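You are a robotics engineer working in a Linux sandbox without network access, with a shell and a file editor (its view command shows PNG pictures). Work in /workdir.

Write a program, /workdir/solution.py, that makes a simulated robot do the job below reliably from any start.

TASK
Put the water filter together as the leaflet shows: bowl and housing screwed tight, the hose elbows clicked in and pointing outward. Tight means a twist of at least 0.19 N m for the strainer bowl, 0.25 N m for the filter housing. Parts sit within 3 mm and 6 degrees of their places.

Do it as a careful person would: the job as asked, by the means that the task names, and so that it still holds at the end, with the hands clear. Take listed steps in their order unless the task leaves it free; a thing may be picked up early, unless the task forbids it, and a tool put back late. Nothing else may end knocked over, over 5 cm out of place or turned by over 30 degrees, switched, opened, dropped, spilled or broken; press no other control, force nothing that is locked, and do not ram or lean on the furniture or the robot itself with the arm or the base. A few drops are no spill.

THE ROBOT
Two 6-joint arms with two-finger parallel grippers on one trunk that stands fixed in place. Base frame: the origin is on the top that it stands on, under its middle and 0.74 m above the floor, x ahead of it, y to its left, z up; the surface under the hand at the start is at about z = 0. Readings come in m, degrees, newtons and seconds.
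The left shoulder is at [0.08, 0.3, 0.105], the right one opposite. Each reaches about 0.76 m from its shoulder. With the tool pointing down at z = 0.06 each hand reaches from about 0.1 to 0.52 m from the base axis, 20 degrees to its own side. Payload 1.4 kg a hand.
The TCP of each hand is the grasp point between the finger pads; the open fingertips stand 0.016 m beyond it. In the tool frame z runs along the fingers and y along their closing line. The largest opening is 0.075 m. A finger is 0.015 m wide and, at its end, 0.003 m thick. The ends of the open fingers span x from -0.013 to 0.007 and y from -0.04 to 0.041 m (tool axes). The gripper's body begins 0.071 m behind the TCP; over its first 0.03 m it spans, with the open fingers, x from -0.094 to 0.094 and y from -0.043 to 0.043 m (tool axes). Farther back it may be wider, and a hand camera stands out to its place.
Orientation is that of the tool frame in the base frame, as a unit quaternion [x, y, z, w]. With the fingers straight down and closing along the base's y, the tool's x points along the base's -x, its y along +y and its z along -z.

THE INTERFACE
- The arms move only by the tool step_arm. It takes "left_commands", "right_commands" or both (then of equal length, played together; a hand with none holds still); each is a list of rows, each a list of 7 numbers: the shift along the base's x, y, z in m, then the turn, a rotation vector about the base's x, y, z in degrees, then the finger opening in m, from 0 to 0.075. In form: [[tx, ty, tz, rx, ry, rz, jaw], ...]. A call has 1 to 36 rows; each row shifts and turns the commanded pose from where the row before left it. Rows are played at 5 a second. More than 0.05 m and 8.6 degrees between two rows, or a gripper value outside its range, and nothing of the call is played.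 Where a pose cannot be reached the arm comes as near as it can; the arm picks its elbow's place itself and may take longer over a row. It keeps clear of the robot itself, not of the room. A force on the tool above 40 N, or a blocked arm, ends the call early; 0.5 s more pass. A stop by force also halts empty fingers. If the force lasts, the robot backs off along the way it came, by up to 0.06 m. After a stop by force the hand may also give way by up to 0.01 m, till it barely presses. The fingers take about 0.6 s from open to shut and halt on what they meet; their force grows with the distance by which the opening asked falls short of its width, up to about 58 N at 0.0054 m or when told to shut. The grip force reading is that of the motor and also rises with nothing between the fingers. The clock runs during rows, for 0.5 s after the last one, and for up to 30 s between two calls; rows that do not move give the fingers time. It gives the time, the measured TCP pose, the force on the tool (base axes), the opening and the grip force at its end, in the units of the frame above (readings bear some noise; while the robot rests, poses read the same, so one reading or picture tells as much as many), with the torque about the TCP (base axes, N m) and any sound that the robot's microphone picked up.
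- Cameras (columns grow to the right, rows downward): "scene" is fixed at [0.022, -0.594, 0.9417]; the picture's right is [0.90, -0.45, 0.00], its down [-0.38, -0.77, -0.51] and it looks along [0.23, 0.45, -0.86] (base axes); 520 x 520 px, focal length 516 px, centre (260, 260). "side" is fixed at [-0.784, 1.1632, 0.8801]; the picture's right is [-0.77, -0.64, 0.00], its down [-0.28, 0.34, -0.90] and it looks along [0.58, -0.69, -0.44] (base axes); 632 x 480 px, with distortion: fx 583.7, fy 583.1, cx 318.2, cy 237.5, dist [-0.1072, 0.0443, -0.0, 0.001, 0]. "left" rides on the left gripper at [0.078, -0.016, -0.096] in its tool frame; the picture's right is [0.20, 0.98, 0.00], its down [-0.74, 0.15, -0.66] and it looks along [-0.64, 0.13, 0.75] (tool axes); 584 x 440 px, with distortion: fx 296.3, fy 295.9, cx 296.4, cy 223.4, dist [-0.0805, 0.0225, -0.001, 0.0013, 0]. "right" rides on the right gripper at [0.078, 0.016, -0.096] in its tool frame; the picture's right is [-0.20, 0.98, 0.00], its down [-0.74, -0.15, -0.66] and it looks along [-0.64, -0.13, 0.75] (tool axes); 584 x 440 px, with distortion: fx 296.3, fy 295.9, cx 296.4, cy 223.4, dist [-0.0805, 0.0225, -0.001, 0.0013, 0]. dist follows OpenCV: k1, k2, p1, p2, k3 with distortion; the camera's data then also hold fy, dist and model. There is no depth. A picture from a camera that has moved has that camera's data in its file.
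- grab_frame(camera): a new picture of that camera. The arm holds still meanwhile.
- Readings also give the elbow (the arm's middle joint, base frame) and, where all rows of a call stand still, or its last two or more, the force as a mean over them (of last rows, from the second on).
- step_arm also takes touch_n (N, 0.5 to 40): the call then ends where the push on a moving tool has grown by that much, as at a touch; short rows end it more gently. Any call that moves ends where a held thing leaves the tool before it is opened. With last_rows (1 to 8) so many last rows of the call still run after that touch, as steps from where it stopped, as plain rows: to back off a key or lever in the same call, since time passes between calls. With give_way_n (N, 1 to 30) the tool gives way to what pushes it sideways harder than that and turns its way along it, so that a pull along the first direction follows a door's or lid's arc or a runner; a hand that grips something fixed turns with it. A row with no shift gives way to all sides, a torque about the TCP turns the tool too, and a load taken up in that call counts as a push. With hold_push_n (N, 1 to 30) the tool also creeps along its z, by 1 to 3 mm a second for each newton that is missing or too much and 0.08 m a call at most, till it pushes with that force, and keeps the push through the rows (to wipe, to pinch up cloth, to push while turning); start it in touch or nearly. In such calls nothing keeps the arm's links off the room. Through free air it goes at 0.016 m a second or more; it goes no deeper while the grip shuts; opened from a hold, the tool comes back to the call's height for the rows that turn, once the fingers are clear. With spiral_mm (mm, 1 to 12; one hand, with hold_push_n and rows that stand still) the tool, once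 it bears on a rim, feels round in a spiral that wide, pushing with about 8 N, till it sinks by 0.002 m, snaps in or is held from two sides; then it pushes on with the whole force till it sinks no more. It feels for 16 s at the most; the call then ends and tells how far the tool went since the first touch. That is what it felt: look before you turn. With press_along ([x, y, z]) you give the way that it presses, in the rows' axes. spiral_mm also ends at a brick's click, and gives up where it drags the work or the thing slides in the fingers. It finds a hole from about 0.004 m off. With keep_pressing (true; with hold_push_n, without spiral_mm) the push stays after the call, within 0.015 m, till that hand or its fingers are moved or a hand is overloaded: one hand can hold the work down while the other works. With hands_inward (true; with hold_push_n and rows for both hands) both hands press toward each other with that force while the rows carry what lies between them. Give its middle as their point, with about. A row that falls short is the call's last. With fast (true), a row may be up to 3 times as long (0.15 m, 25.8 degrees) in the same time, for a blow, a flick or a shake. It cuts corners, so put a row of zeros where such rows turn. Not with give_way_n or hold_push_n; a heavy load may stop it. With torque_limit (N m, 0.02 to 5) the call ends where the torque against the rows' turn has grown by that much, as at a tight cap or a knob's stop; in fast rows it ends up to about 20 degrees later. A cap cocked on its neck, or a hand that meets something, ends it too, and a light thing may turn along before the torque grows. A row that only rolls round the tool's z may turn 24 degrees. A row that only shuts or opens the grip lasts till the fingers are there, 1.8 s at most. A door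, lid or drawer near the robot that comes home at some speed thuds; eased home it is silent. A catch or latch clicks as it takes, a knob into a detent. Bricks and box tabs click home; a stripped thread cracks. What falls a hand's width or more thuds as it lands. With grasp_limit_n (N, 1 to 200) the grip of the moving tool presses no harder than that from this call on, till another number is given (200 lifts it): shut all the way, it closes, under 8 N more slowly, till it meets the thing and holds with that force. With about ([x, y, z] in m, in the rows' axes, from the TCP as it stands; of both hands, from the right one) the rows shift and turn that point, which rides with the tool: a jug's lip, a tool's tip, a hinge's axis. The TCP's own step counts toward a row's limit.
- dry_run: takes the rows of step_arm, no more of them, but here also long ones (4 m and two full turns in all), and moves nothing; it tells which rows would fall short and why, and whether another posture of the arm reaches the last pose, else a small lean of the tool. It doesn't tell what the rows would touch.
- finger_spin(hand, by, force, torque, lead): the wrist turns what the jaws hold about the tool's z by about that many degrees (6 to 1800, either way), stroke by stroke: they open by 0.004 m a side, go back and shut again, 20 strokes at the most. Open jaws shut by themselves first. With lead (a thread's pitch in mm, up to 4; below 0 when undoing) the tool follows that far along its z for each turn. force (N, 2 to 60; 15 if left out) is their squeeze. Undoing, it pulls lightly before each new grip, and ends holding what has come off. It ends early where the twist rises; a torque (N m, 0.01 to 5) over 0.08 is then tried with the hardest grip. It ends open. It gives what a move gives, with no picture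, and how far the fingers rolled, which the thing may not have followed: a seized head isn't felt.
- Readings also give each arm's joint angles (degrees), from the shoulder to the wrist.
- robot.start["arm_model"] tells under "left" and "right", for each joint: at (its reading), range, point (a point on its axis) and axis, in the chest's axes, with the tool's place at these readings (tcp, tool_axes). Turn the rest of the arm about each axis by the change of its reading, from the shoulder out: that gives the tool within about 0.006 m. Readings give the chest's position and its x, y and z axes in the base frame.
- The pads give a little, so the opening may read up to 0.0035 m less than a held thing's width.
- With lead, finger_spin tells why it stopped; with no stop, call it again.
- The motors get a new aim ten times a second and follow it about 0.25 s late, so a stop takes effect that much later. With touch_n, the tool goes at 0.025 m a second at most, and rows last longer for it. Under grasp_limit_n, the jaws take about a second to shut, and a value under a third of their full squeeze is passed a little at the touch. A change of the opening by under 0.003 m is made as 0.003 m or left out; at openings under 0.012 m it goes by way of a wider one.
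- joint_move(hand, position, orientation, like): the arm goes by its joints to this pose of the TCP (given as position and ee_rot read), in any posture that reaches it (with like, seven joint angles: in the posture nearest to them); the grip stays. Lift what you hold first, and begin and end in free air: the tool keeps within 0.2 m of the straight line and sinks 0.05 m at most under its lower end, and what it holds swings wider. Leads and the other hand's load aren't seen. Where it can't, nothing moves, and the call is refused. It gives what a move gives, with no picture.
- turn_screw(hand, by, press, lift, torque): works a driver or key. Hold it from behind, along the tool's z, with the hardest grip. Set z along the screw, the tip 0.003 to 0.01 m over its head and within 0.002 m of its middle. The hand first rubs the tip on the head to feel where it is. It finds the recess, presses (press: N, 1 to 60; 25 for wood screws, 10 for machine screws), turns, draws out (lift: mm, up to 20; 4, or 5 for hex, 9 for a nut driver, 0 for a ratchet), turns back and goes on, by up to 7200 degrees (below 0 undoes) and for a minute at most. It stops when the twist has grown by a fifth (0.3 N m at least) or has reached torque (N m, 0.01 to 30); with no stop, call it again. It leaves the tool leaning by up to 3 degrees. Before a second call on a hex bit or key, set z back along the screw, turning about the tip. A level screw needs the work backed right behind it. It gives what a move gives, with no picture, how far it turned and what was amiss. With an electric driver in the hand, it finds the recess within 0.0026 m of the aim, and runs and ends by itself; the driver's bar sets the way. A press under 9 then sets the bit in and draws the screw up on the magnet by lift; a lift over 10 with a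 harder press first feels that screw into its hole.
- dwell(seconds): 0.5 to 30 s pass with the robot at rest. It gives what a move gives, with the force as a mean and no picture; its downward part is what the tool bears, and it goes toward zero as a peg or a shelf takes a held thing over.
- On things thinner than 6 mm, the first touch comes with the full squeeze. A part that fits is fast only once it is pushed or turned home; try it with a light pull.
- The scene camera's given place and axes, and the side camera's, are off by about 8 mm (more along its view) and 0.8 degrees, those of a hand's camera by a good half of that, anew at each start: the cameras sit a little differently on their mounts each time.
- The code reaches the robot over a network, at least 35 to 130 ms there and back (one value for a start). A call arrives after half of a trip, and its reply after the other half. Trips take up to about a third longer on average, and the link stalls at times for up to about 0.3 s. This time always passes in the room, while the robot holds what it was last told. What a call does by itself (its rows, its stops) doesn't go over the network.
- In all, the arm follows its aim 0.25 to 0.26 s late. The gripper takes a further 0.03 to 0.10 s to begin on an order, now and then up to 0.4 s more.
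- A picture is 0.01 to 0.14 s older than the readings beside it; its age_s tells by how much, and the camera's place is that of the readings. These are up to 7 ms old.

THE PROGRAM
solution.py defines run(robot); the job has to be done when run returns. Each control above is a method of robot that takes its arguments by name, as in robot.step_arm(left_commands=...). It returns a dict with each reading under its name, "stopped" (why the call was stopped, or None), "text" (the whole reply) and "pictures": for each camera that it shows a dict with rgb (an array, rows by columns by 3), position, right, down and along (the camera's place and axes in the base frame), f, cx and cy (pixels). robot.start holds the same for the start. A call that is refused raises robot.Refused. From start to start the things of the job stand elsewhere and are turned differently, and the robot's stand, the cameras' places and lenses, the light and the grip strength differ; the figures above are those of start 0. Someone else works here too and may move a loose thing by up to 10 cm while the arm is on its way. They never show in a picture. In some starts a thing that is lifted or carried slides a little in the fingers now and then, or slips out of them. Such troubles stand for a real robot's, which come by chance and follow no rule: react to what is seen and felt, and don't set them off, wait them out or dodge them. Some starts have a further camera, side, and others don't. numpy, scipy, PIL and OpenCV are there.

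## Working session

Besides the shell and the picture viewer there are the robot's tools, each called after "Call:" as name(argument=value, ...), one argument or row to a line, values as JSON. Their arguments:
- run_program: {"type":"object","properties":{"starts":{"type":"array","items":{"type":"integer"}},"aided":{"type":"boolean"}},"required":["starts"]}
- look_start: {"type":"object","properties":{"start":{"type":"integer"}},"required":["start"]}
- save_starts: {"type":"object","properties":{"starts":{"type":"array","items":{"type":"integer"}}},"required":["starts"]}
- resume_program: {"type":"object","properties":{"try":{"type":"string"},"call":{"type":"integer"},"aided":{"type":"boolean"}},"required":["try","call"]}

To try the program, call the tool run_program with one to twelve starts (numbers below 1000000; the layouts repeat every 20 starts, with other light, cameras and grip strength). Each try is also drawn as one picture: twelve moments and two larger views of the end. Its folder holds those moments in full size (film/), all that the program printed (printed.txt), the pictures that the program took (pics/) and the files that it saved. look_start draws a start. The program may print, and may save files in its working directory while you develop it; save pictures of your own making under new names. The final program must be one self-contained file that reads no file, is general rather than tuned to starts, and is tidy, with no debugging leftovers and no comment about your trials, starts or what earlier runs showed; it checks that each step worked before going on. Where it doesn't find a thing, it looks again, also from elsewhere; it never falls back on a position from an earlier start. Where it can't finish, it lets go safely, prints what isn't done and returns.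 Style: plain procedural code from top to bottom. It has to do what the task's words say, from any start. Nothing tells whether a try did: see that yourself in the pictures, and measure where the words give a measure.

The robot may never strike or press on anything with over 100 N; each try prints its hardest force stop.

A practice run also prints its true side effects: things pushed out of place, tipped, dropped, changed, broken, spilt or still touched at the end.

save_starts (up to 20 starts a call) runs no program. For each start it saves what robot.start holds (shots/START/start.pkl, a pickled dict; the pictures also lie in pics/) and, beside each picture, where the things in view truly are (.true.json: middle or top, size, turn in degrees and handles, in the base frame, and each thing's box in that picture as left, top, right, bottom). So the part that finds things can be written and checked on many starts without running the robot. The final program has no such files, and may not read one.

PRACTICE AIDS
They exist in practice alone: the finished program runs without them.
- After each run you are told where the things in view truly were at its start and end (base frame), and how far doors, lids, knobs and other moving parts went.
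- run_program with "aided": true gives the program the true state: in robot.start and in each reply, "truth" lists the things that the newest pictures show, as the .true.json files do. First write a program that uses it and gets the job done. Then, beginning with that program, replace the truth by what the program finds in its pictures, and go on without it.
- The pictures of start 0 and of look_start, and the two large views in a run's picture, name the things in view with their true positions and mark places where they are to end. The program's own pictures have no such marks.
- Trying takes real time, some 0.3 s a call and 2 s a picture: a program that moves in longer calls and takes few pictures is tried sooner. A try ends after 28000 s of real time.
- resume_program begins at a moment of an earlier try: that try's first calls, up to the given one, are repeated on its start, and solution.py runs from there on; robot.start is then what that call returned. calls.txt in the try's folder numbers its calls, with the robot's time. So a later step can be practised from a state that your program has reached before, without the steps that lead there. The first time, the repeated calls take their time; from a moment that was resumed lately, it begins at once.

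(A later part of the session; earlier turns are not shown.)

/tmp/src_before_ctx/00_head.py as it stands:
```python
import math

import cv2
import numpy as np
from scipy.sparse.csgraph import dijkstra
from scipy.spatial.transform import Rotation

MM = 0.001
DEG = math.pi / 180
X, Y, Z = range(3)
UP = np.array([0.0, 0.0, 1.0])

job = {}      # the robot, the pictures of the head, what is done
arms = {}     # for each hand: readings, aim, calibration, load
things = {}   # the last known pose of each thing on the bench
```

```bash
cd /workdir/dev; cat src/00_head.py src/10_geometry.py src/15_solids.py src/20_arm.py src/30_vision.py
```

```text
import math
from itertools import product

import cv2
import numpy as np
from scipy.sparse.csgraph import dijkstra
from scipy.spatial.transform import Rotation

MM = 0.001
DEG = math.pi / 180
X, Y, Z = range(3)
UP = np.array([0.0, 0.0, 1.0])

job = {}      # the robot, the pictures of the head, what is done
arms = {}     # for each hand: readings, aim, calibration, load
things = {}   # the last known pose of each thing on the bench


# ---------------------------------------------------------------- geometry

def turned(axis, a):
    """The pose, or array of poses, turned by a about one of the axes."""
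    T = np.zeros(np.shape(a) + (4, 4))
    u, v = (axis + 1) % 3, (axis + 2) % 3
    T[..., u, u] = T[..., v, v] = np.cos(a)
    T[..., v, u], T[..., u, v] = np.sin(a), -np.sin(a)
    T[..., axis, axis] = T[..., 3, 3] = 1
    return T


def rotm(v):
    return cv2.Rodrigues(np.array(v, float))[0]


def rotvec(R):
    v = 0.5 * np.array([R[2, 1] - R[1, 2], R[0, 2] - R[2, 0], R[1, 0] - R[0, 1]])
    s, c = math.sqrt(v @ v), 0.5 * (R[0, 0] + R[1, 1] + R[2, 2] - 1)
    if c < -0.99:
        return Rotation.from_matrix(R).as_rotvec()
    return v * (math.atan2(s, c) / s) if s > 1e-12 else v


def frame(R=None, p=(0, 0, 0)):
    """The pose, or array of poses, with this rotation and place."""
    R = np.eye(3) if R is None else R
    T = np.zeros(np.broadcast_shapes(R.shape[:-2], np.shape(p)[:-1]) + (4, 4))
    T[..., :3, :3], T[..., :3, 3], T[..., 3, 3] = R, p, 1
    return T


def shift(x=0.0, y=0.0, z=0.0):
    return frame(None, (x, y, z))


def inv(T):
    return np.linalg.inv(T)


def apply(T, points):
    if T.ndim > 2:
        return np.asarray(points) @ T[..., :3, :3].swapaxes(-1, -2) + T[..., None, :3, 3]
    return np.asarray(points) @ T[:3, :3].T + T[:3, 3]


def small(x):
    """The pose of a shift x[:3] and a rotation vector x[3:]."""
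    return frame(rotm(x[3:6]), x[:3])


def difference(A, B):
    """Shift and rotation vector from pose A to pose B, in A's axes."""
    D = inv(A) @ B
    return np.r_[D[:3, 3], rotvec(D[:3, :3])]


def norm(v):
    return np.linalg.norm(v, axis=-1)


def unit(v):
    v = np.asarray(v, float)
    return v / np.maximum(norm(v), 1e-12)[..., None]


def angle(u, v):
    return math.acos(np.clip(unit(u) @ unit(v), -1, 1))


def wrap(a):
    return (a + math.pi) % (2 * math.pi) - math.pi


def axes(z, x):
    """The rotation with this z axis whose x axis is nearest to x."""
    z = unit(z)
    y = unit(np.cross(z, x) + 1e-7 * np.cross(z, [0.8, 0.48, 0.36]))
    return np.stack(np.broadcast_arrays(np.cross(y, z), y, z), -1)


def between(A, B, k):
    """The pose a fraction k of the straight way from A to B."""
    turn = rotm(k * rotvec(B[:3, :3] @ A[:3, :3].T))
    return frame(turn @ A[:3, :3], A[:3, 3] + k * (B[:3, 3] - A[:3, 3]))


# ---------------------------------------------------------------- solids
# A solid is (is it round?, pose, half sizes): a box, or a cylinder along its z.

def tube(radius, low, high, x=0.0, y=0.0):
    return True, shift(x, y, (low + high) / 2), np.array([radius, radius, (high - low) / 2])


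def rod(start, end, radius):
    start, end = np.array(start, float), np.array(end, float)
    return True, frame(axes(end - start, UP), (start + end) / 2), np.array([radius, radius, norm(end - start) / 2])


def box(low, high):
    low, high = np.array(low, float), np.array(high, float)
    return False, frame(None, (low + high) / 2), (high - low) / 2


def placed(T, solids):
    return [(is_round, T @ pose, half) for is_round, pose, half in solids]


def hidden(points, eye, solids, pad=0.0):
    """Which points lie behind or in one of the solids, seen from the eye (or eyes)."""
    result = np.zeros(np.broadcast_shapes(np.shape(points), np.shape(eye))[:-1], bool)
    for is_round, pose, half in solids:
        back, half = inv(pose), half + pad
        p = apply(back, points)
        d = apply(back, eye) - p + 1e-12
        a, b = (-half - p) / d, (half - p) / d
        enter, leave = np.minimum(a, b), np.maximum(a, b)
        if is_round:
            A, B = (d[..., :2] ** 2).sum(-1), (p[..., :2] * d[..., :2]).sum(-1)
            root = np.sqrt(np.maximum(B * B - A * ((p[..., :2] ** 2).sum(-1) - half[0] ** 2), 0))
            enter[..., 0], leave[..., 0] = (-B - root) / A, (-B + root) / A
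        result |= np.maximum(enter.max(-1), 0) < np.minimum(leave.min(-1), 1)
    return result


def outside(points, is_round, half):
    """How far points, given in a solid's axes, are outside of it."""
    d = abs(points) - half
    d[..., 0] = np.where(is_round, np.hypot(points[..., 0], points[..., 1]) - half[..., 0], d[..., 0])
    d[..., 1] = np.where(is_round, -1, d[..., 1])
    return norm(np.maximum(d, 0)) + np.minimum(d.max(-1), 0)


def skin(solids, spacing):
    """Points all over the solids' surfaces."""
    points = []
    for is_round, pose, half in solids:
        counts = np.ceil(2 * half / spacing).astype(int) + 1 + 2 * is_round * np.array([1, 1, 0])
        grid = np.stack(np.meshgrid(*(np.linspace(-1, 1, n) for n in counts)), -1).reshape(-1, 3)
        grid = grid[abs(grid).max(1) > 0.999]
        if is_round:
            grid[:, :2] = unit(grid[:, :2]) * abs(grid[:, :2]).max(1)[:, None]
        points.append(apply(pose, grid * half))
    return np.vstack(points)


def nearness(poses, points, solids, cap=0.04):
    """For each pose of a cloud of points, its distance from the solids, up to cap."""
    is_round, backs, halves = (np.array(x) for x in zip(*[(r, inv(pose), half) for r, pose, half in solids]))
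    middle = (points.max(0) + points.min(0)) / 2
    centres = np.einsum("sij,nj->nsi", backs[:, :3], poses @ np.r_[middle, 1])
    near = np.argwhere(outside(centres, is_round, halves) - norm(points - middle).max() < cap)
    result = np.full(len(poses), cap)
    for k in range(0, len(near), 2000):
        n, s = near[k:k + 2000].T
        T = (backs[s] @ poses[n]).astype(np.float32)
        local = points.astype(np.float32) @ T[:, :3, :3].transpose(0, 2, 1) + T[:, None, :3, 3]
        np.minimum.at(result, n, outside(local, is_round[s, None], halves[s, None].astype(np.float32)).min(1))
    return result


# ---------------------------------------------------------------- the arms
# Joints: base yaw, shoulder, elbow, wrist pitch, wrist yaw, roll; all zero
# with the upper arm upright and the tool pointing down.

SIDE = {"left": 1, "right": -1}
OTHER = {"left": "right", "right": "left"}
LOW = np.radians([-140, -85, -66, -178, -75, -118])
HIGH = np.radians([140, 115, 85, -2, 75, 118])
JOINT_AXIS = (Z, Y, Y, Y, X, Z)
LINK = np.array([[0, 0, 0], [0.02, 0, 0.105], [0, 0, 0.264], [0.245, 0, 0.06], [0, 0, -0.074], [0, 0, 0]])
FLANGE = frame(np.diag([-1.0, 1, -1]), (-0.044, 0, -0.1663))
OPEN = 0.075

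# What the readings don't tell: the base's pose, the joints' zero, their sag
# under weight, their play, and the camera's place on the hand.
BASE, ZERO, SAG, PLAY, MOUNT = (slice(k, k + 6) for k in range(0, 30, 6))
ERROR_USUAL = np.r_[0, 0, -2 * MM, np.radians([0, -0.7, 0, 0, 0.4, 0, 0, 0, 0]),
                    np.radians([0, 0.03, 0.04, 0.28, 0.7, 0, -0.11, 0, 0, 0, -0.01, -0.03]), np.zeros(6)]
ERROR_SPREAD = np.r_[[2.5 * MM] * 3, np.radians([0.4, 0.6, 0.5, 1, 1, 1, 2.2, 2.5, 3]),
                     np.radians([1e-3, 0.03, 0.06, 0.2, 0.4, 1e-3, 0.04, 0.02, 0.02, 0.02, 0.04, 0.04]),
                     [4.5 * MM] * 3, [0.45 * DEG] * 3]


def base_of(hand):
    return shift(0.06, 0.3 * SIDE[hand], 0)


def links(base, q):
    """The frames of the six joints and the tool, for any array of joint angles."""
    q = np.asarray(q, float)
    T, frames = base, []
    for j, axis in enumerate(JOINT_AXIS):
        step = turned(axis, q[..., j])
        step[..., :3, 3] = LINK[j]
        T = T @ step
        frames.append(T)
    return frames + [T @ FLANGE]


def solve_joints(base, tool):
    """Joint angles for any array of tool poses; NaN where out of reach."""
    T = inv(base) @ tool @ inv(FLANGE)
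    x, y, z = T[..., 0, 3], T[..., 1, 3], T[..., 2, 3]
    yaw = np.arctan2(y, x)
    c, s = np.cos(yaw)[..., None], np.sin(yaw)[..., None]
    out, across = c * T[..., 0, :3] + s * T[..., 1, :3], c * T[..., 1, :3] - s * T[..., 0, :3]
    pitch = np.arctan2(out[..., 2], T[..., 2, 2])
    u = np.hypot(x, y) - LINK[1, 0] - LINK[4, 2] * np.sin(pitch)
    v = z - LINK[1, 2] - LINK[4, 2] * np.cos(pitch)
    upper, fore = LINK[2, 2], norm(LINK[3])
    cosine = (u * u + v * v - upper ** 2 - fore ** 2) / (2 * upper * fore)
    bend = np.arccos(np.where(abs(cosine) < 1, cosine, np.nan))
    shoulder = np.arctan2(u, v) - np.arctan2(fore * np.sin(bend), upper + fore * cosine)
    elbow = bend - math.atan2(LINK[3, 0], LINK[3, 2])
    return np.stack([yaw, shoulder, elbow, pitch - shoulder - elbow, -np.arcsin(np.clip(across[..., 2], -1, 1)),
                     np.arctan2(across[..., 0], across[..., 1])], -1)


def joint_margin(q):
    """How far the nearest joint is from its end; negative beyond it or out of reach."""
    return np.nan_to_num(np.minimum(q - LOW, HIGH - q), nan=-1.0).min(-1)


def weight_torques(q):
    """Roughly what the arm's own weight asks of each joint, in N m."""
    upper, fore, pitch = q[..., 1], q[..., 1] + q[..., 2], q[..., 1] + q[..., 2] + q[..., 3]
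    wrist = -np.sin(pitch) * (1.1 + 0.62 * np.cos(q[..., 4]))
    elbow = wrist + 5.3 * np.cos(fore) + 1.5 * np.sin(fore)
    none = np.zeros_like(pitch)
    return np.stack([none, elbow + 8.4 * np.sin(upper) - 6, elbow - 6, wrist,
                     -0.62 * np.cos(pitch) * np.sin(q[..., 4]), none], -1)


def true_links(hand, q, drift, error):
    """The true frames of an arm whose motors read q and last moved the way of drift."""
    return links(base_of(hand) @ small(error[BASE]),
                 q + error[ZERO] + error[SAG] * weight_torques(q) + error[PLAY] * drift)


def joints_for(hand, tool, drift=0.0):
    """The motor readings at which the tool truly has this pose."""
    error = arms[hand]["error"]
    q = solve_joints(base_of(hand) @ small(error[BASE]), tool) - error[ZERO]
    return q - error[SAG] * weight_torques(q) - error[PLAY] * drift


def tool_at(hand, q):
    return true_links(hand, q, 0.0, arms[hand]["error"])[-1]


def tool_now(hand):
    arm = arms[hand]
    return true_links(hand, arm["q"], arm["drift"], arm["error"])[-1]


def load_now(hand):
    return tool_now(hand) @ arms[hand]["in hand"]


def mount_of(hand):
    return arms[hand]["mount"] @ small(arms[hand]["error"][MOUNT])


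# ---------------------------------------------------------------- pictures and edges
# An outline is an array with a row for each point on a thing's visible edges:
# place, direction of the edge, outward direction, and the mix of log colours
# that is greater inside than outside.

GREEN, RED, BLUE = (-1, 1, 0), (1, -1, 0), (-0.7, -0.3, 1)
WHITE, GREY, WOODY = (0, 0, 1), (-1, 0, 1), (1, 0, -1)
LIGHT, DARK = (0.33, 0.33, 0.33), (-0.33, -0.33, -0.33)
LENS_LIMIT = 2.2


def pixels(view, points):
    """Where points, given in the camera's axes, fall in the picture."""
    k1, k2, p1, p2 = view["dist"][:4]
    z = np.maximum(points[..., 2], 1e-3)
    x, y = points[..., 0] / z, points[..., 1] / z
    r2 = np.minimum(x * x + y * y, LENS_LIMIT)
    k = 1 + k1 * r2 + k2 * r2 * r2
    return np.stack([view["f"] * (x * k + 2 * p1 * x * y + p2 * (r2 + 2 * x * x)) + view["cx"],
                     view["fy"] * (y * k + p1 * (r2 + 2 * y * y) + 2 * p2 * x * y) + view["cy"]], -1)


def rays(view, uv):
    """Directions, in the camera's axes, in which these pixels look."""
    K = np.array([[view["f"], 0, view["cx"]], [0, view["fy"], view["cy"]], [0, 0, 1]])
    flat = cv2.undistortPoints(np.array(uv, float).reshape(-1, 1, 2), K, view["dist"])[:, 0]
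    return unit(np.c_[flat, np.ones(len(flat))])


def on_level(view, uv, height):
    """Where these pixels meet the level of that height."""
    camera = camera_of(view)
    way = rays(view, uv) @ camera[:3, :3].T
    return camera[:3, 3] + way * ((height - camera[2, 3]) / np.minimum(way[:, 2], -0.02))[:, None]


def camera_of(view, error=None):
    hand = view["hand"]
    error = arms[hand]["error"] if error is None else error
    return true_links(hand, view["q"], view["drift"], error)[-1] @ arms[hand]["mount"] @ small(error[MOUNT])


def lookup(image, uv, beyond):
    """The image's values at these pixels."""
    u, v = np.clip(np.rint(np.moveaxis(uv, -1, 0)), -1, 1e4).astype(int)
    height, width = image.shape[:2]
    inside = (u >= 0) & (u < width) & (v >= 0) & (v < height)
    values = image[np.clip(v, 0, height - 1), np.clip(u, 0, width - 1)]
    values[~inside] = beyond
    return values


def reduced(view, factor):
    """The view with a smaller picture."""
    rgb = cv2.resize(view["rgb"], None, fx=factor, fy=factor, interpolation=cv2.INTER_AREA)
    mask = cv2.resize(view["mask"].astype(np.uint8), rgb.shape[1::-1], interpolation=cv2.INTER_NEAREST) > 0
    return dict(view, rgb=rgb, mask=mask, f=view["f"] * factor, fy=view["fy"] * factor,
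                cx=(view["cx"] + 0.5) * factor - 0.5, cy=(view["cy"] + 0.5) * factor - 0.5)


def colours(view):
    """Log brightness, and log redness and blueness against the bench's wood."""
    if "colours" not in view:
        logs = np.log(cv2.GaussianBlur(view["rgb"].astype(np.float32), (0, 0), 0.9) + 8)
        maps = np.dstack([logs[..., 1], logs[..., 0] - logs[..., 1], logs[..., 2] - logs[..., 1]])
        sample = maps[::6, ::6][~view["mask"][::6, ::6]]
        woody = (sample[:, 1] > 0) & (sample[:, 1] < 0.5) & (sample[:, 2] < -0.25) & (sample[:, 2] > -1)
        if woody.sum() > 150:
            arms[view["hand"]]["wood"] = np.median(sample[woody], 0)
        view["colours"] = maps - arms[view["hand"]].get("wood", np.array([4.9, 0.22, -0.52], np.float32))
    return np.moveaxis(view["colours"], -1, 0)


def blobs(mask, least):
    """The connected patches of a mask, as arrays of pixels, largest first."""
    count, labels, stats, _ = cv2.connectedComponentsWithStats(mask.astype(np.uint8))
    found = []
    for k in sorted(range(1, count), key=lambda k: -stats[k, 4]):
        x, y, w, h, area = stats[k]
        if area >= least:
            found.append(np.argwhere(labels[y:y + h, x:x + w] == k)[:, ::-1] + [x, y])
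    return found


def edge_rows(places, along, outward, tone):
    rows = np.empty((len(places), 12))
    rows[:, 0:3], rows[:, 3:6], rows[:, 6:9], rows[:, 9:12] = places, along, outward, tone
    return rows


def circle(x, y, z, radius, tone, count=32):
    a = np.arange(count) * 2 * math.pi / count
    out = np.c_[np.cos(a), np.sin(a), np.zeros(count)]
    return edge_rows(out * radius + [x, y, z], np.cross(UP, out), out, tone)


def segment(start, end, outward, tone, count):
    start, end = np.array(start, float), np.array(end, float)
    return edge_rows(start + (end - start) * ((np.arange(count) + 0.5) / count)[:, None], unit(end - start), outward, tone)


def facing(rows, eye):
    """Above zero where an edge's outward direction is toward the eye."""
    return (unit(eye - rows[:, :3]) * rows[:, 6:9]).sum(1)


def flanks(x, y, low, high, radius, tone, eye, count=8):
    """The two lines that bound an upright cylinder."""
    away = math.hypot(eye[0] - x, eye[1] - y)
    if away < 1.5 * radius or away < 0.15 * abs(eye[2] - high):
        return np.zeros((0, 12))
    lines = []
    for side in (-1, 1):
        a = math.atan2(eye[1] - y, eye[0] - x) + side * math.acos(radius / away)
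        out = np.array([math.cos(a), math.sin(a), 0])
        lines.append(segment(out * radius + [x, y, low], out * radius + [x, y, high], out, tone, count))
    return np.vstack(lines)


def lathe(profile, tone, eye, spacing=0.003):
    """The silhouette of a convex round thing. profile lists radius and height from its
    bottom to its top; an end is left out where the radius is given as negative."""
    profile = np.array(profile, float)
    radii, heights = abs(profile[:, 0]), profile[:, 1]
    faces = np.vstack([[0, -1], unit(np.c_[np.diff(heights), -np.diff(radii)]), [0, 1]])
    rows = []
    for k, (radius, z) in enumerate(zip(radii, heights)):
        if profile[k, 0] > 0:
            ring = circle(0, 0, z, radius, tone, int(np.clip(2 * math.pi * radius / spacing, 20, 56)))
            sight = eye - ring[:, :3]
            below, above = (ring[:, 6:9] * out + UP * up for out, up in faces[k:k + 2])
            ring[:, 6:9] = unit(below + above)
            rows.append(ring[(sight * below).sum(1) * (sight * above).sum(1) < 0])
        if k and z - heights[k - 1] > 0.006:
            rows.append(flanks(0, 0, heights[k - 1], z, (radius + radii[k - 1]) / 2, tone, eye,
                               int(np.clip((z - heights[k - 1]) / spacing, 5, 20))))
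    return np.vstack(rows)


def box_outline(solid, tone, eye, spacing):
    """The silhouette of a box."""
    _, pose, half = solid
    eye, rows, axis = apply(inv(pose), eye), [], np.eye(3)
    for k in range(3):
        for a in (axis[k - 1], -axis[k - 1]):
            for b in (axis[k - 2], -axis[k - 2]):
                middle, along = (a + b) * half, axis[k] * half * 0.94
                if ((eye - middle) @ a) * ((eye - middle) @ b) < 0 and half[k] > spacing:
                    rows.append(segment(middle - along, middle + along, unit(a + b), tone, int(2 * half[k] / spacing)))
    return moved(pose, np.vstack(rows + [np.zeros((0, 12))]))


def toward(rows, eye, least=0.15):
    """The edges on the side that is turned to the eye."""
    return rows[facing(rows, eye) > least]


def unhidden(rows, eye, solids):
    return rows[~hidden(rows[:, :3], eye, solids, MM)]


def moved(T, rows):
    return np.c_[apply(T, rows[:, :3]), rows[:, 3:6] @ T[:3, :3].T, rows[:, 6:9] @ T[:3, :3].T, rows[:, 9:]]


def seek_edges(rgb, uv, normal, tone, reach):
    """How far along each normal the edge lies, in pixels, and how strong it is.
    White in the shade may be darker than what is behind it."""
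    steps = np.arange(-reach - 3, reach + 3.01, 0.5)
    grid = uv[:, None] + steps[None, :, None] * normal[:, None]
    beside = (normal[:, ::-1] * [0.8, -0.8])[:, None]
    profile = sum(cv2.remap(rgb, (grid + k * beside).astype(np.float32), None, cv2.INTER_LINEAR,
                            borderMode=cv2.BORDER_REPLICATE).astype(np.float32) for k in (-1, 0, 1)) / 3
    change = np.log((profile[:, 4:-8] + 12) / (profile[:, 8:-4] + 12))
    drop = np.einsum("nsc,nc->ns", change, tone)
    drop = np.where((tone == WHITE).all(1)[:, None], np.maximum(drop, 0.45 * norm(change)), drop)
    best = np.argmax(drop * np.exp(-0.5 * (steps[6:-6] / (reach + 1)) ** 2), 1)
    row = np.arange(len(best))
    window = profile[row[:, None], best[:, None] + np.arange(1, 12)]
    inside, outside = window[:, :2].mean(1), window[:, -2:].mean(1)
    contrast = inside - outside
    share = np.einsum("nsc,nc->ns", window[:, 2:-2] - outside[:, None], contrast) / ((contrast ** 2).sum(1)[:, None] + 1e-6)
    return steps[best + 6] + 0.5 * (np.clip(share, -0.2, 1.2).sum(1) - 3.5), drop[row, best]


def project_edges(view, seen, rows):
    """The pixels of edges, their outward normals there, and how far they move along
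    these as the thing shifts along its axes."""
    points = apply(seen, rows[:, :3])
    uv = pixels(view, points)
    slope = np.stack([pixels(view, points + 1e-6 * seen[:3, k]) - uv for k in range(3)], -1) / 1e-6
    normal = unit(np.einsum("nik,nk->ni", slope, rows[:, 3:6]))[:, ::-1] * [1, -1]
    pull = np.einsum("ni,nik->nk", normal, slope)
    sign = np.where((pull * rows[:, 6:9]).sum(1) < 0, -1, 1)[:, None]
    return uv, normal * sign, pull * sign


def match_edges(view, seen, outline, reach, screens=()):
    """Compares a thing's outline with the picture. seen is its pose in the camera's
    axes, screens are solids in those axes that may hide it. Returns the edges' offsets,
    their change with the pose, their normals, whether each was found, and their tones."""
    rows = outline(inv(seen)[:3, 3])
    points = apply(seen, rows[:, :3])
    keep = (points[:, 2] > 0.03) & ~lookup(view["mask"], pixels(view, points), True)
    keep[keep] = ~hidden(points[keep], np.zeros(3), screens, MM)
    rows = rows[keep]
    uv, normal, pull = project_edges(view, seen, rows)
    offset, strength = seek_edges(view["rgb"], uv, normal, rows[:, 9:], reach) if len(rows) else (np.zeros(0),) * 2
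    return offset, np.c_[pull, np.cross(rows[:, :3], pull)], normal, strength > 0.07, rows[:, 9:]


def fit_pose(pose, prior, outline, sights, reaches=(8, 5, 3, 2), tolerance=0.9):
    """Moves a thing from pose until its outline lies on the edges in all sights (view,
    camera pose, screens, how many pixels that camera may be off). prior is the information
    matrix that ties it to where it began. Blur may widen or narrow all edges of one tone.
    Returns the pose, the edges' information, the share of edges that fit, and their number."""
    start, edge_noise, blur = pose, 0.8, 0.3
    backs = [inv(sight[1]) for sight in sights]
    screens = [in_the_way(placed(back, sight[2]), apply(back @ pose, outline(inv(back @ pose)[:3, 3])[:, :3]))
               for back, sight in zip(backs, sights)]
    slid = np.zeros((len(sights), 2))
    for reach in reaches:
        found = [match_edges(dict(view, cx=view["cx"] + du, cy=view["cy"] + dv), back @ pose, outline, reach, solids)
                 for (view, *_), (du, dv), back, solids in zip(sights, slid, backs, screens)]
        offset, slope, normal, good, tones = (np.concatenate(x) for x in zip(*found))
        which = np.repeat(np.eye(len(sights)), [len(x[0]) for x in found], 0)
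        kinds = tones @ [1, 3.1, 9.7]
        slope = np.c_[slope, which * normal[:, :1], which * normal[:, 1:], kinds[:, None] == np.unique(kinds)]
        slack = np.r_[np.ones(6), [sight[3] + 1e-3 for sight in sights] * 2, [blur] * len(np.unique(kinds))]
        ties, drawn = np.diag(1 / slack ** 2), np.zeros(len(slack))
        ties[:6, :6], drawn[:6 + slid.size] = prior, np.r_[difference(start, pose), slid.T.ravel()]
        step = 0 * drawn
        for scale in (1.0, 0.5, 0.3, 0.2, 0.2):
            width = scale * reach * tolerance + 0.1
            weight = good / (1 + ((offset - slope @ step) / width) ** 2) ** 2 / edge_noise ** 2
            info = slope.T @ (slope * weight[:, None]) + ties
            step = np.linalg.solve(info, slope.T @ (weight * offset) - ties @ drawn)
        pose, slid = pose @ small(step), slid + step[6:6 + slid.size].reshape(2, -1).T
    fits = int((good & (abs(offset - slope @ step) < tolerance)).sum())
    return pose, np.linalg.inv(np.linalg.inv(info)[:6, :6]) - prior, fits / max(len(offset), 1), fits


def in_the_way(solids, points):
    """Those of the solids, in a camera's axes, that hide or nearly hide some of the points."""
    return [solid for solid in solids if hidden(points[::3], np.zeros(3), [solid], 0.015).any()]


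def spread(place, turn, pose=np.eye(4)):
    """An information matrix for a thing from standard deviations along and about the
    axes of a frame in which it has this pose."""
    R = pose[:3, :3]
    J = np.block([[R, np.cross(np.eye(3), pose[:3, 3]) @ R], [np.zeros((3, 3)), R]])
    return J.T @ np.diag(1 / np.r_[np.broadcast_to(place, 3), np.broadcast_to(turn, 3)] ** 2) @ J
```

```bash
cd /workdir/dev; cat src/35_hand.py src/40_motion.py src/50_head.py
```

```text
# ---------------------------------------------------------------- the robot's shape

# Sections through a finger: z, its back and front x, its inner and outer y from the pad.
FINGER = np.array([[16, -4, 5.5, 0, 2], [6, -13, 7, 0, 3.3], [-12, -30, 7.5, 0.8, 6], [-37, -53, 7.5, 1.8, 17],
                   [-50, -93, 8, 2.5, 25], [-71, -94, 8, 2.5, 26]]) * MM
GRIPPER = [box((-0.094, -0.043, -0.09), (0.008, 0.043, -0.071)), box((-0.094, -0.035, -0.104), (-0.012, 0.035, -0.09))]
LIMBS = {1: [rod((0, 0, 0), (0, 0, 0.264), 0.03), rod((0, -0.04, 0), (0, 0.04, 0), 0.036)],
         2: [rod((0.03, 0, 0.06), (0.245, 0, 0.06), 0.03), rod((0, -0.04, 0), (0, 0.04, 0), 0.036),
             rod((0, 0, 0), (0.05, 0, 0.06), 0.04)],
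         3: [rod((0, -0.038, 0), (0, 0.038, 0), 0.032), rod((0.03, 0, -0.068), (0.093, 0, -0.068), 0.035)],
         4: [tube(0.031, -0.07, 0.035)]}
LIMB_POINTS = {k: skin(solids, 0.02) for k, solids in LIMBS.items()}
UPPER_ARM_POINTS = LIMB_POINTS[1][LIMB_POINTS[1][:, 2] > 0.08]
GRIPPER_POINTS = skin(GRIPPER, 0.015)
PEDESTAL = [tube(0.045, 0, 0.085), box((-0.036, -0.1, -0.02), (0.036, 0.1, 0.012))]
MAST = [tube(0.058, 0, 0.075, 0.005), rod((0.005, 0, 0.05), (-0.17, 0, 0.62), 0.032)]


def finger_corners(side, gap):
    """The four corners of each section of one finger, in the tool's axes."""
    return np.array([[[x, side * (gap / 2 + y), z] for x in (back, front) for y in (inner, outer)]
                     for z, back, front, inner, outer in FINGER])


def finger_skin():
    """Points all over a shut finger, closest together at its tip."""
    points = []
    for z in np.array([16, 12, 6, 0, -6, -12, -20, -28, -37, -43, -50, -60, -71]) * MM:
        back, front, inner, outer = (np.interp(-z, -FINGER[:, 0], FINGER[:, k]) for k in range(1, 5))
        for x in np.linspace(back, front, int((front - back) / (0.006 if z > -0.015 else 0.011)) + 2):
            points += [[x, y, z] for y in (inner, outer)]
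    return np.array(points)


FINGER_POINTS = finger_skin()


def finger_points(side, gap):
    return (FINGER_POINTS + [0, gap / 2, 0]) * [1, side, 1]


def camera_solids(hand):
    y = -0.017 * SIDE[hand]
    return [box((0.07, y - 0.015, -0.125), (0.1, y + 0.015, -0.091)), rod((-0.015, y / 3, -0.117), (0.08, y, -0.113), 0.007)]


def hand_corners(hand, gap):
    return np.vstack([finger_corners(side, gap).reshape(-1, 3) for side in (-1, 1)] + [skin(camera_solids(hand)[:1], 1)])


def fingertip_height(hand):
    return apply(tool_now(hand), hand_corners(hand, arms[hand]["gap"]))[:, 2].min()


def hand_solids(hand, gap):
    """The gripper with its fingers and camera, roughly, in the tool's axes."""
    solids = GRIPPER + camera_solids(hand)
    for side in (-1, 1):
        corners = finger_corners(side, gap)
        solids += [box(corners[k:k + 2].min((0, 1)), corners[k:k + 2].max((0, 1))) for k in range(len(corners) - 1)]
    return solids


def limb_solids(hand):
    arm = arms[hand]
    frames = true_links(hand, arm["q"], arm["drift"], arm["error"])
    return [solid for k in LIMBS for solid in placed(frames[k], LIMBS[k])]


def arm_solids(hand):
    return limb_solids(hand) + placed(tool_now(hand), hand_solids(hand, arms[hand]["gap"]))


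def fixed_solids():
    return MAST + [solid for hand in arms for solid in placed(base_of(hand), PEDESTAL)]


def hand_mask(view, margin=4):
    """The pixels that the camera's own hand covers, and the picture's rim."""
    mask = np.zeros(view["border"].shape, np.uint8)
    back = inv(mount_of(view["hand"]))
    pieces = []
    for side in (-1, 1):
        corners = finger_corners(side, view["gap"])
        pieces += [corners[k:k + 2].reshape(-1, 3) for k in range(len(corners) - 1)]
    half = max(view["gap"] / 2 + 0.027, 0.05)
    for y in np.linspace(-half, half, 5)[:-1]:
        pieces.append(np.array([[x, y + dy, z] for x in (-0.094, 0.006) for dy in (0, half / 2) for z in (-0.069, -0.1)]))
    for piece in pieces:
        cv2.fillConvexPoly(mask, cv2.convexHull(np.rint(pixels(view, apply(back, piece))).astype(np.int32)), 1)
    return (cv2.dilate(mask, cv2.getStructuringElement(cv2.MORPH_ELLIPSE, (2 * margin + 1,) * 2)) > 0) | view["border"]


# ---------------------------------------------------------------- talking to the robot

def take_readings(reply):
    for hand, arm in arms.items():
        s, j = SIDE[hand], reply[hand + "_joint angles"]
        q = np.radians([-s * j[0], j[1], j[3] - 90, j[4] - 90, s * (j[5] - 90), s * j[6]])
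        read = frame(links(base_of(hand), q)[-1][:3, :3], reply[hand + "_position"])
        refined = solve_joints(base_of(hand), read)
        arm["q"] = refined if np.all(abs(refined - q) < DEG) else q
        arm["gap"] = reply[hand + "_finger_gap"]
        arm["force"] = np.array(reply.get(hand + "_mean force", reply[hand + "_force"]))
        arm["torque"] = np.array(reply[hand + "_ft_torque"])
    return reply


def set_up(robot):
    job.clear()
    things.clear()
    job.update(robot=robot, sightings=[], heard="", unknown=0.1, level=0.0, random=np.random.default_rng(0))
    for hand in SIDE:
        arms[hand] = dict(drift=np.zeros(6), error=ERROR_USUAL, jaw=OPEN, load=None, failed=[])
    take_readings(robot.start)
    for hand, arm in arms.items():
        picture = robot.start["pictures"][hand]
        camera = frame(axes(picture["along"], picture["right"]), picture["position"])
        arm["mount"] = inv(links(base_of(hand), arm["q"])[-1]) @ camera
        arm["aim"] = arm["q"]
        arm["lens"] = lens_of(picture)


def lens_of(picture):
    border = np.ones(picture["rgb"].shape[:2], bool)
    border[4:-4, 4:-4] = False
    return dict(f=picture["f"], fy=picture.get("fy", picture["f"]), cx=picture["cx"], cy=picture["cy"],
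                dist=np.array(picture.get("dist", np.zeros(5)), float), border=border)


def snap(hand):
    """A new view from this hand's camera."""
    arm = arms[hand]
    picture = job["robot"].grab_frame(camera=hand)["pictures"][hand]
    view = dict(arm["lens"], rgb=np.ascontiguousarray(picture["rgb"][..., :3], np.uint8), hand=hand,
                q=arm["q"], drift=arm["drift"], gap=arm["gap"],
                robot=fixed_solids() + limb_solids(hand) + arm_solids(OTHER[hand]))
    view["mask"] = hand_mask(view)
    return view


def rows_for(hand, path):
    poses = links(base_of(hand), np.array([arms[hand]["aim"], *path]))[-1]
    return [[*map(float, B[:3, 3] - A[:3, 3]), *map(float, np.degrees(rotvec(B[:3, :3] @ A[:3, :3].T))),
             float(arms[hand]["jaw"])] for A, B in zip(poses, poses[1:])]


def play(hand, path, rest=2, **options):
    """Sends the arm through these joint angles. Returns the last reply; its "cut"
    tells whether the move ended early."""
    arm = arms[hand]
    path = list(path) + [path[-1]] * rest
    while True:
        part, path = path[:36], path[36:]
        reply = take_readings(job["robot"].step_arm(**{hand + "_commands": rows_for(hand, part)}, **options))
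        reply["cut"] = bool(reply["stopped"]) or "out of reach" in reply["text"]
        job["heard"] += reply.get("heard", "")
        for q in [arm["q"]] if reply["cut"] or "hold_push_n" in options else part:
            arm["drift"] = np.clip(arm["drift"] + (q - arm["aim"]) / (0.4 * DEG), -1, 1)
            arm["aim"] = q
        if reply["cut"] or not path:
            return reply


def mend_aim(hand):
    """In free air the joints trail their aim by their friction only: any more is a shift of the robot's own aim."""
    arm = arms[hand]
    arm["aim"] = arm["q"] + np.clip(arm["aim"] - arm["q"], -0.4 * DEG, 0.4 * DEG)


def joint_line(hand, start, goal, step=0.03, turn=7 * DEG):
    """Rows of joint angles from start to goal that ease in and out."""
    count = 1
    while True:
        k = np.linspace(0, 1, count + 1)
        path = start + (goal - start) * (0.5 * k + 0.25 * (1 - np.cos(math.pi * k)))[:, None]
        poses = links(base_of(hand), path)[-1]
        cosines = (np.einsum("nij,nij->n", poses[1:, :3, :3], poses[:-1, :3, :3]) - 1) / 2
        over = max(norm(np.diff(poses[:, :3, 3], axis=0)).max() / step, math.acos(min(cosines.min(), 1)) / turn)
        if over <= 1:
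            return list(path[1:])
        count = max(count + 1, int(count * over))


def glide(hand, goal, step=0.015, **options):
    """Moves the tool straight to this pose, as far as the arm reaches."""
    arm, start = arms[hand], tool_now(hand)
    way = difference(start, goal)
    count = int(max(norm(way[:3]) / step, norm(way[3:]) / (5 * DEG))) + 1
    q = joints_for(hand, np.array([between(start, goal, k / count) for k in range(count + 1)]))
    path = q[1:] - q[0] + arm["aim"]
    reachable = np.logical_and.accumulate(joint_margin(path) > 0)
    reply = play(hand, list(path[reachable]) or [arm["aim"]], **options)
    reply["cut"] |= not reachable.all()
    return reply


def sink(hand, distance, **options):
    """Lets the tool creep straight down by about this distance, or till it bears lightly on something."""
    play(hand, [arms[hand]["aim"]], rest=math.ceil(distance / 0.0038), hold_push_n=3, press_along=[0, 0, -1], **options)


def settle(hand, goal, point=(0, 0, 0), tolerance=0.5 * MM):
    """Nudges the aim until the soft joints have brought this point of the tool to
    where the goal has it; the height matters least. Returns how far it is still off."""
    arm, cut = arms[hand], False
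    for attempt in range(9):
        now = tool_now(hand)
        off = norm((apply(now, point) - apply(goal, point)) * [1, 1, 0.5]) + 0.02 * norm(difference(now, goal)[3:])
        missing = (joints_for(hand, goal, arm["drift"]) - arm["q"]) * (1 if off > 0.002 else 0.7)
        if off < tolerance or cut or attempt == 8 or norm(arm["force"]) > 6 or joint_margin(arm["aim"] + missing) < 0:
            if off < 0.003:
                mend_aim(hand)
            return off
        drift, q = arm["drift"], arm["q"]
        cut = play(hand, joint_line(hand, arm["aim"], arm["aim"] + missing), rest=1)["cut"]
        arm["drift"] = np.clip(drift + (arm["q"] - q) / (0.11 * DEG), -1, 1)


def set_jaw(hand, gap, **options):
    arms[hand]["jaw"] = min(max(gap, 0.0), OPEN)
    return play(hand, [arms[hand]["aim"]], rest=3, **options)


# ---------------------------------------------------------------- the filter head
# Its frame lies on the bench under its middle, with x from IN to OUT.

HEAD_TOP = 0.042
PORT = {"green elbow": -0.124, "orange elbow": 0.124}
# x, radius and top of the threaded boss; radius and top of its spigot; radius of the spigot's dark bore
SMALL_BOSS = (-0.048, 0.019, 0.054, 0.009, 0.064, 0.0056)
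LARGE_BOSS = (0.045, 0.023, 0.058, 0.006, 0.068, 0.0026)
BOARD = box((-0.172, -0.06, 0), (0.172, 0.06, 0.012))
HEAD_BODY = box((-0.148, -0.036, 0), (0.148, 0.036, HEAD_TOP))
BOSSES = [solid for x, r, top, rs, tip, _ in (SMALL_BOSS, LARGE_BOSS)
          for solid in (tube(r, HEAD_TOP, top, x), tube(rs, top, tip, x))]


def head_outline(eye):
    flat, raised = [], []
    for x, tone in ((PORT["green elbow"], GREEN), (PORT["orange elbow"], RED)):
        flat += [circle(x, 0, HEAD_TOP, 0.014, tone, 40), circle(x, 0, HEAD_TOP, 0.0067, -np.array(tone), 20)]
    for x, _, top, radius, tip, bore in (SMALL_BOSS, LARGE_BOSS):
        foot = circle(x, 0, top, radius, LIGHT)
        raised += [circle(x, 0, tip, bore, DARK, 20), foot[facing(foot, eye) > 0.2],
                   flanks(x, 0, top + 0.001, tip - 0.003, radius, WHITE, eye, 4)]
    rounding = 0.003
    for out, across, length in (((1, 0, 0), 0.148, 0.028), ((-1, 0, 0), 0.148, 0.028),
                                ((0, 1, 0), 0.036, 0.14), ((0, -1, 0), 0.036, 0.14)):
        out = np.array(out, float)
        along = np.cross(UP, out)
        far = eye @ out < across
        middle = out * (across - rounding) + UP * (HEAD_TOP - rounding if far else 0.012 + rounding)
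        normal = unit(np.cross(along, eye - middle))
        normal *= np.sign(normal @ out)
        middle = middle + normal * rounding
        flat.append(segment(middle - along * length, middle + along * length, normal, GREY, int(length / 0.0045)))
    screws = np.vstack([circle(x, y, 0.012, 0.0041, GREY, 10) for x in (-0.159, 0.159) for y in (-0.048, 0.048)])
    flat = np.vstack(flat + [screws[~hidden(screws[:, :3], eye, [HEAD_BODY], 2 * MM)]])
    return np.vstack([flat[~hidden(flat[:, :3], eye, BOSSES, 2 * MM)]] + raised)


def head_marks(view):
    """What may be the head's coloured rings and white spigots: a list of each,
    with the pixel, the place along the head and the height."""
    light, red, blue = colours(view)
    grey = (blue > 0.25) & (red < -0.05) & (light < -0.1)
    rings, spigots = [], []
    for name, mask in (("green elbow", (red < -0.55) & (blue < 0.6)), ("orange elbow", (red > 0.25) & (blue < 0.1)),
                       ("spigot", (blue > 0.2) & (red > -0.35) & (light > -0.1))):
        for patch in blobs(mask & ~view["mask"], 20)[:20]:
            rim = cv2.convexHull(patch)[:, 0].astype(float)
            middle = (rim.max(0) + rim.min(0)) / 2
            size = np.ptp(on_level(view, rim, HEAD_TOP), axis=0)[:2]
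            if size.max() > 0.045 or lookup(grey, middle + 1.4 * (rim - middle), False).mean() < 0.5:
                continue
            if name == "spigot":
                spigots += [(middle, boss[0], boss[4] - 0.004) for boss in (SMALL_BOSS, LARGE_BOSS)]
            elif size.min() > 0.019:
                rings.append((middle, PORT[name], HEAD_TOP))
    return rings, spigots


def head_guesses(view):
    """The poses that pairs of marks give for the head, those from marks far apart first."""
    eye = camera_of(view)[:3, 3]
    rings, spigots = head_marks(view)
    guesses = []
    for k, (pixel, x, z) in enumerate(rings):
        for other_pixel, other_x, other_z in rings[:k] + spigots:
            a, b = on_level(view, pixel, z)[0], on_level(view, other_pixel, other_z)[0]
            scale = abs(other_x - x) / (norm((b - a)[:2]) + 1e-6)
            if 0.8 < scale < 1.25:
                R = axes(UP, (b - a) * (other_x - x))
                guesses.append((-abs(other_x - x), frame(R, eye + scale * (a - eye) - R @ [x, 0, z])))
    return [pose for _, pose in sorted(guesses, key=lambda guess: guess[0])[:4]]


def sight_head(view, screens=(), sure=True):
    """Measures the head in a view and keeps that for the calibration. Returns the
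    measured pose in the camera's axes, or None."""
    camera = camera_of(view)
    starts = [] if sure else [(pose, spread(15 * MM, 5 * DEG), (12, 9, 6, 4, 2, 2)) for pose in head_guesses(view)]
    if "head" in things:
        starts.append((things["head"], spread(4 * MM, 1.5 * DEG), (7, 4, 2, 2)))
    for start, prior, reaches in starts:
        pose, info, share, count = fit_pose(start, prior, head_outline, [(view, camera, screens, 0)], reaches)
        if share > 0.72 and count > 80:
            seen = inv(camera) @ pose
            things.setdefault("head", frame(axes(UP, pose[:3, 0]), pose[:3, 3] * [1, 1, 0]))
            job["sightings"].append(dict(hand=view["hand"], q=view["q"], drift=view["drift"], seen=seen, info=info,
                                         share=share, count=count))
            return seen
    return None


def calibrate():
    """Fits both arms' errors and the head's place to all sightings of the head."""
    offset = {"left": 3, "right": 33}
    for _ in range(3):
        x = np.r_[0, 0, 0, arms["left"]["error"], arms["right"]["error"]]
        H = np.diag(1 / np.r_[1, 1, 1, ERROR_SPREAD, ERROR_SPREAD] ** 2)
        g = H @ (np.r_[0, 0, 0, ERROR_USUAL, ERROR_USUAL] - x)
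        for s in job["sightings"]:
            def misfit(error):
                return difference(s["seen"], inv(camera_of(s, error)) @ things["head"])
            error = arms[s["hand"]]["error"]
            r = misfit(error)
            if "slope" not in s or abs(error - s["at"]).max() > DEG:
                s["at"], s["slope"] = error, np.array([misfit(error + 1e-6 * e) - r for e in np.eye(30)]).T / 1e-6
            J = np.zeros((6, 63))
            J[0, 0] = J[1, 1] = J[5, 2] = 1
            J[:, offset[s["hand"]]:offset[s["hand"]] + 30] = s["slope"]
            joints = s["slope"][:, ZERO] * 0.05 * DEG
            W = s["info"] @ np.linalg.inv(np.eye(6) + (joints @ joints.T + np.diag([0.15 * MM] * 3 + [0.04 * DEG] * 3) ** 2) @ s["info"])
            s["misfit"], s["chi"] = r, r @ W @ r
            W = W / (1 + s["chi"] / 30) if s.get("fitted") else W
            s["fitted"] = True
            H += J.T @ W @ J
            g -= J.T @ W @ r
        step = np.linalg.solve(H, g)
        things["head"] = things["head"] @ shift(step[0], step[1]) @ turned(Z, step[2])
        for hand, arm in arms.items():
            arm["error"] = arm["error"] + step[offset[hand]:offset[hand] + 30]
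```

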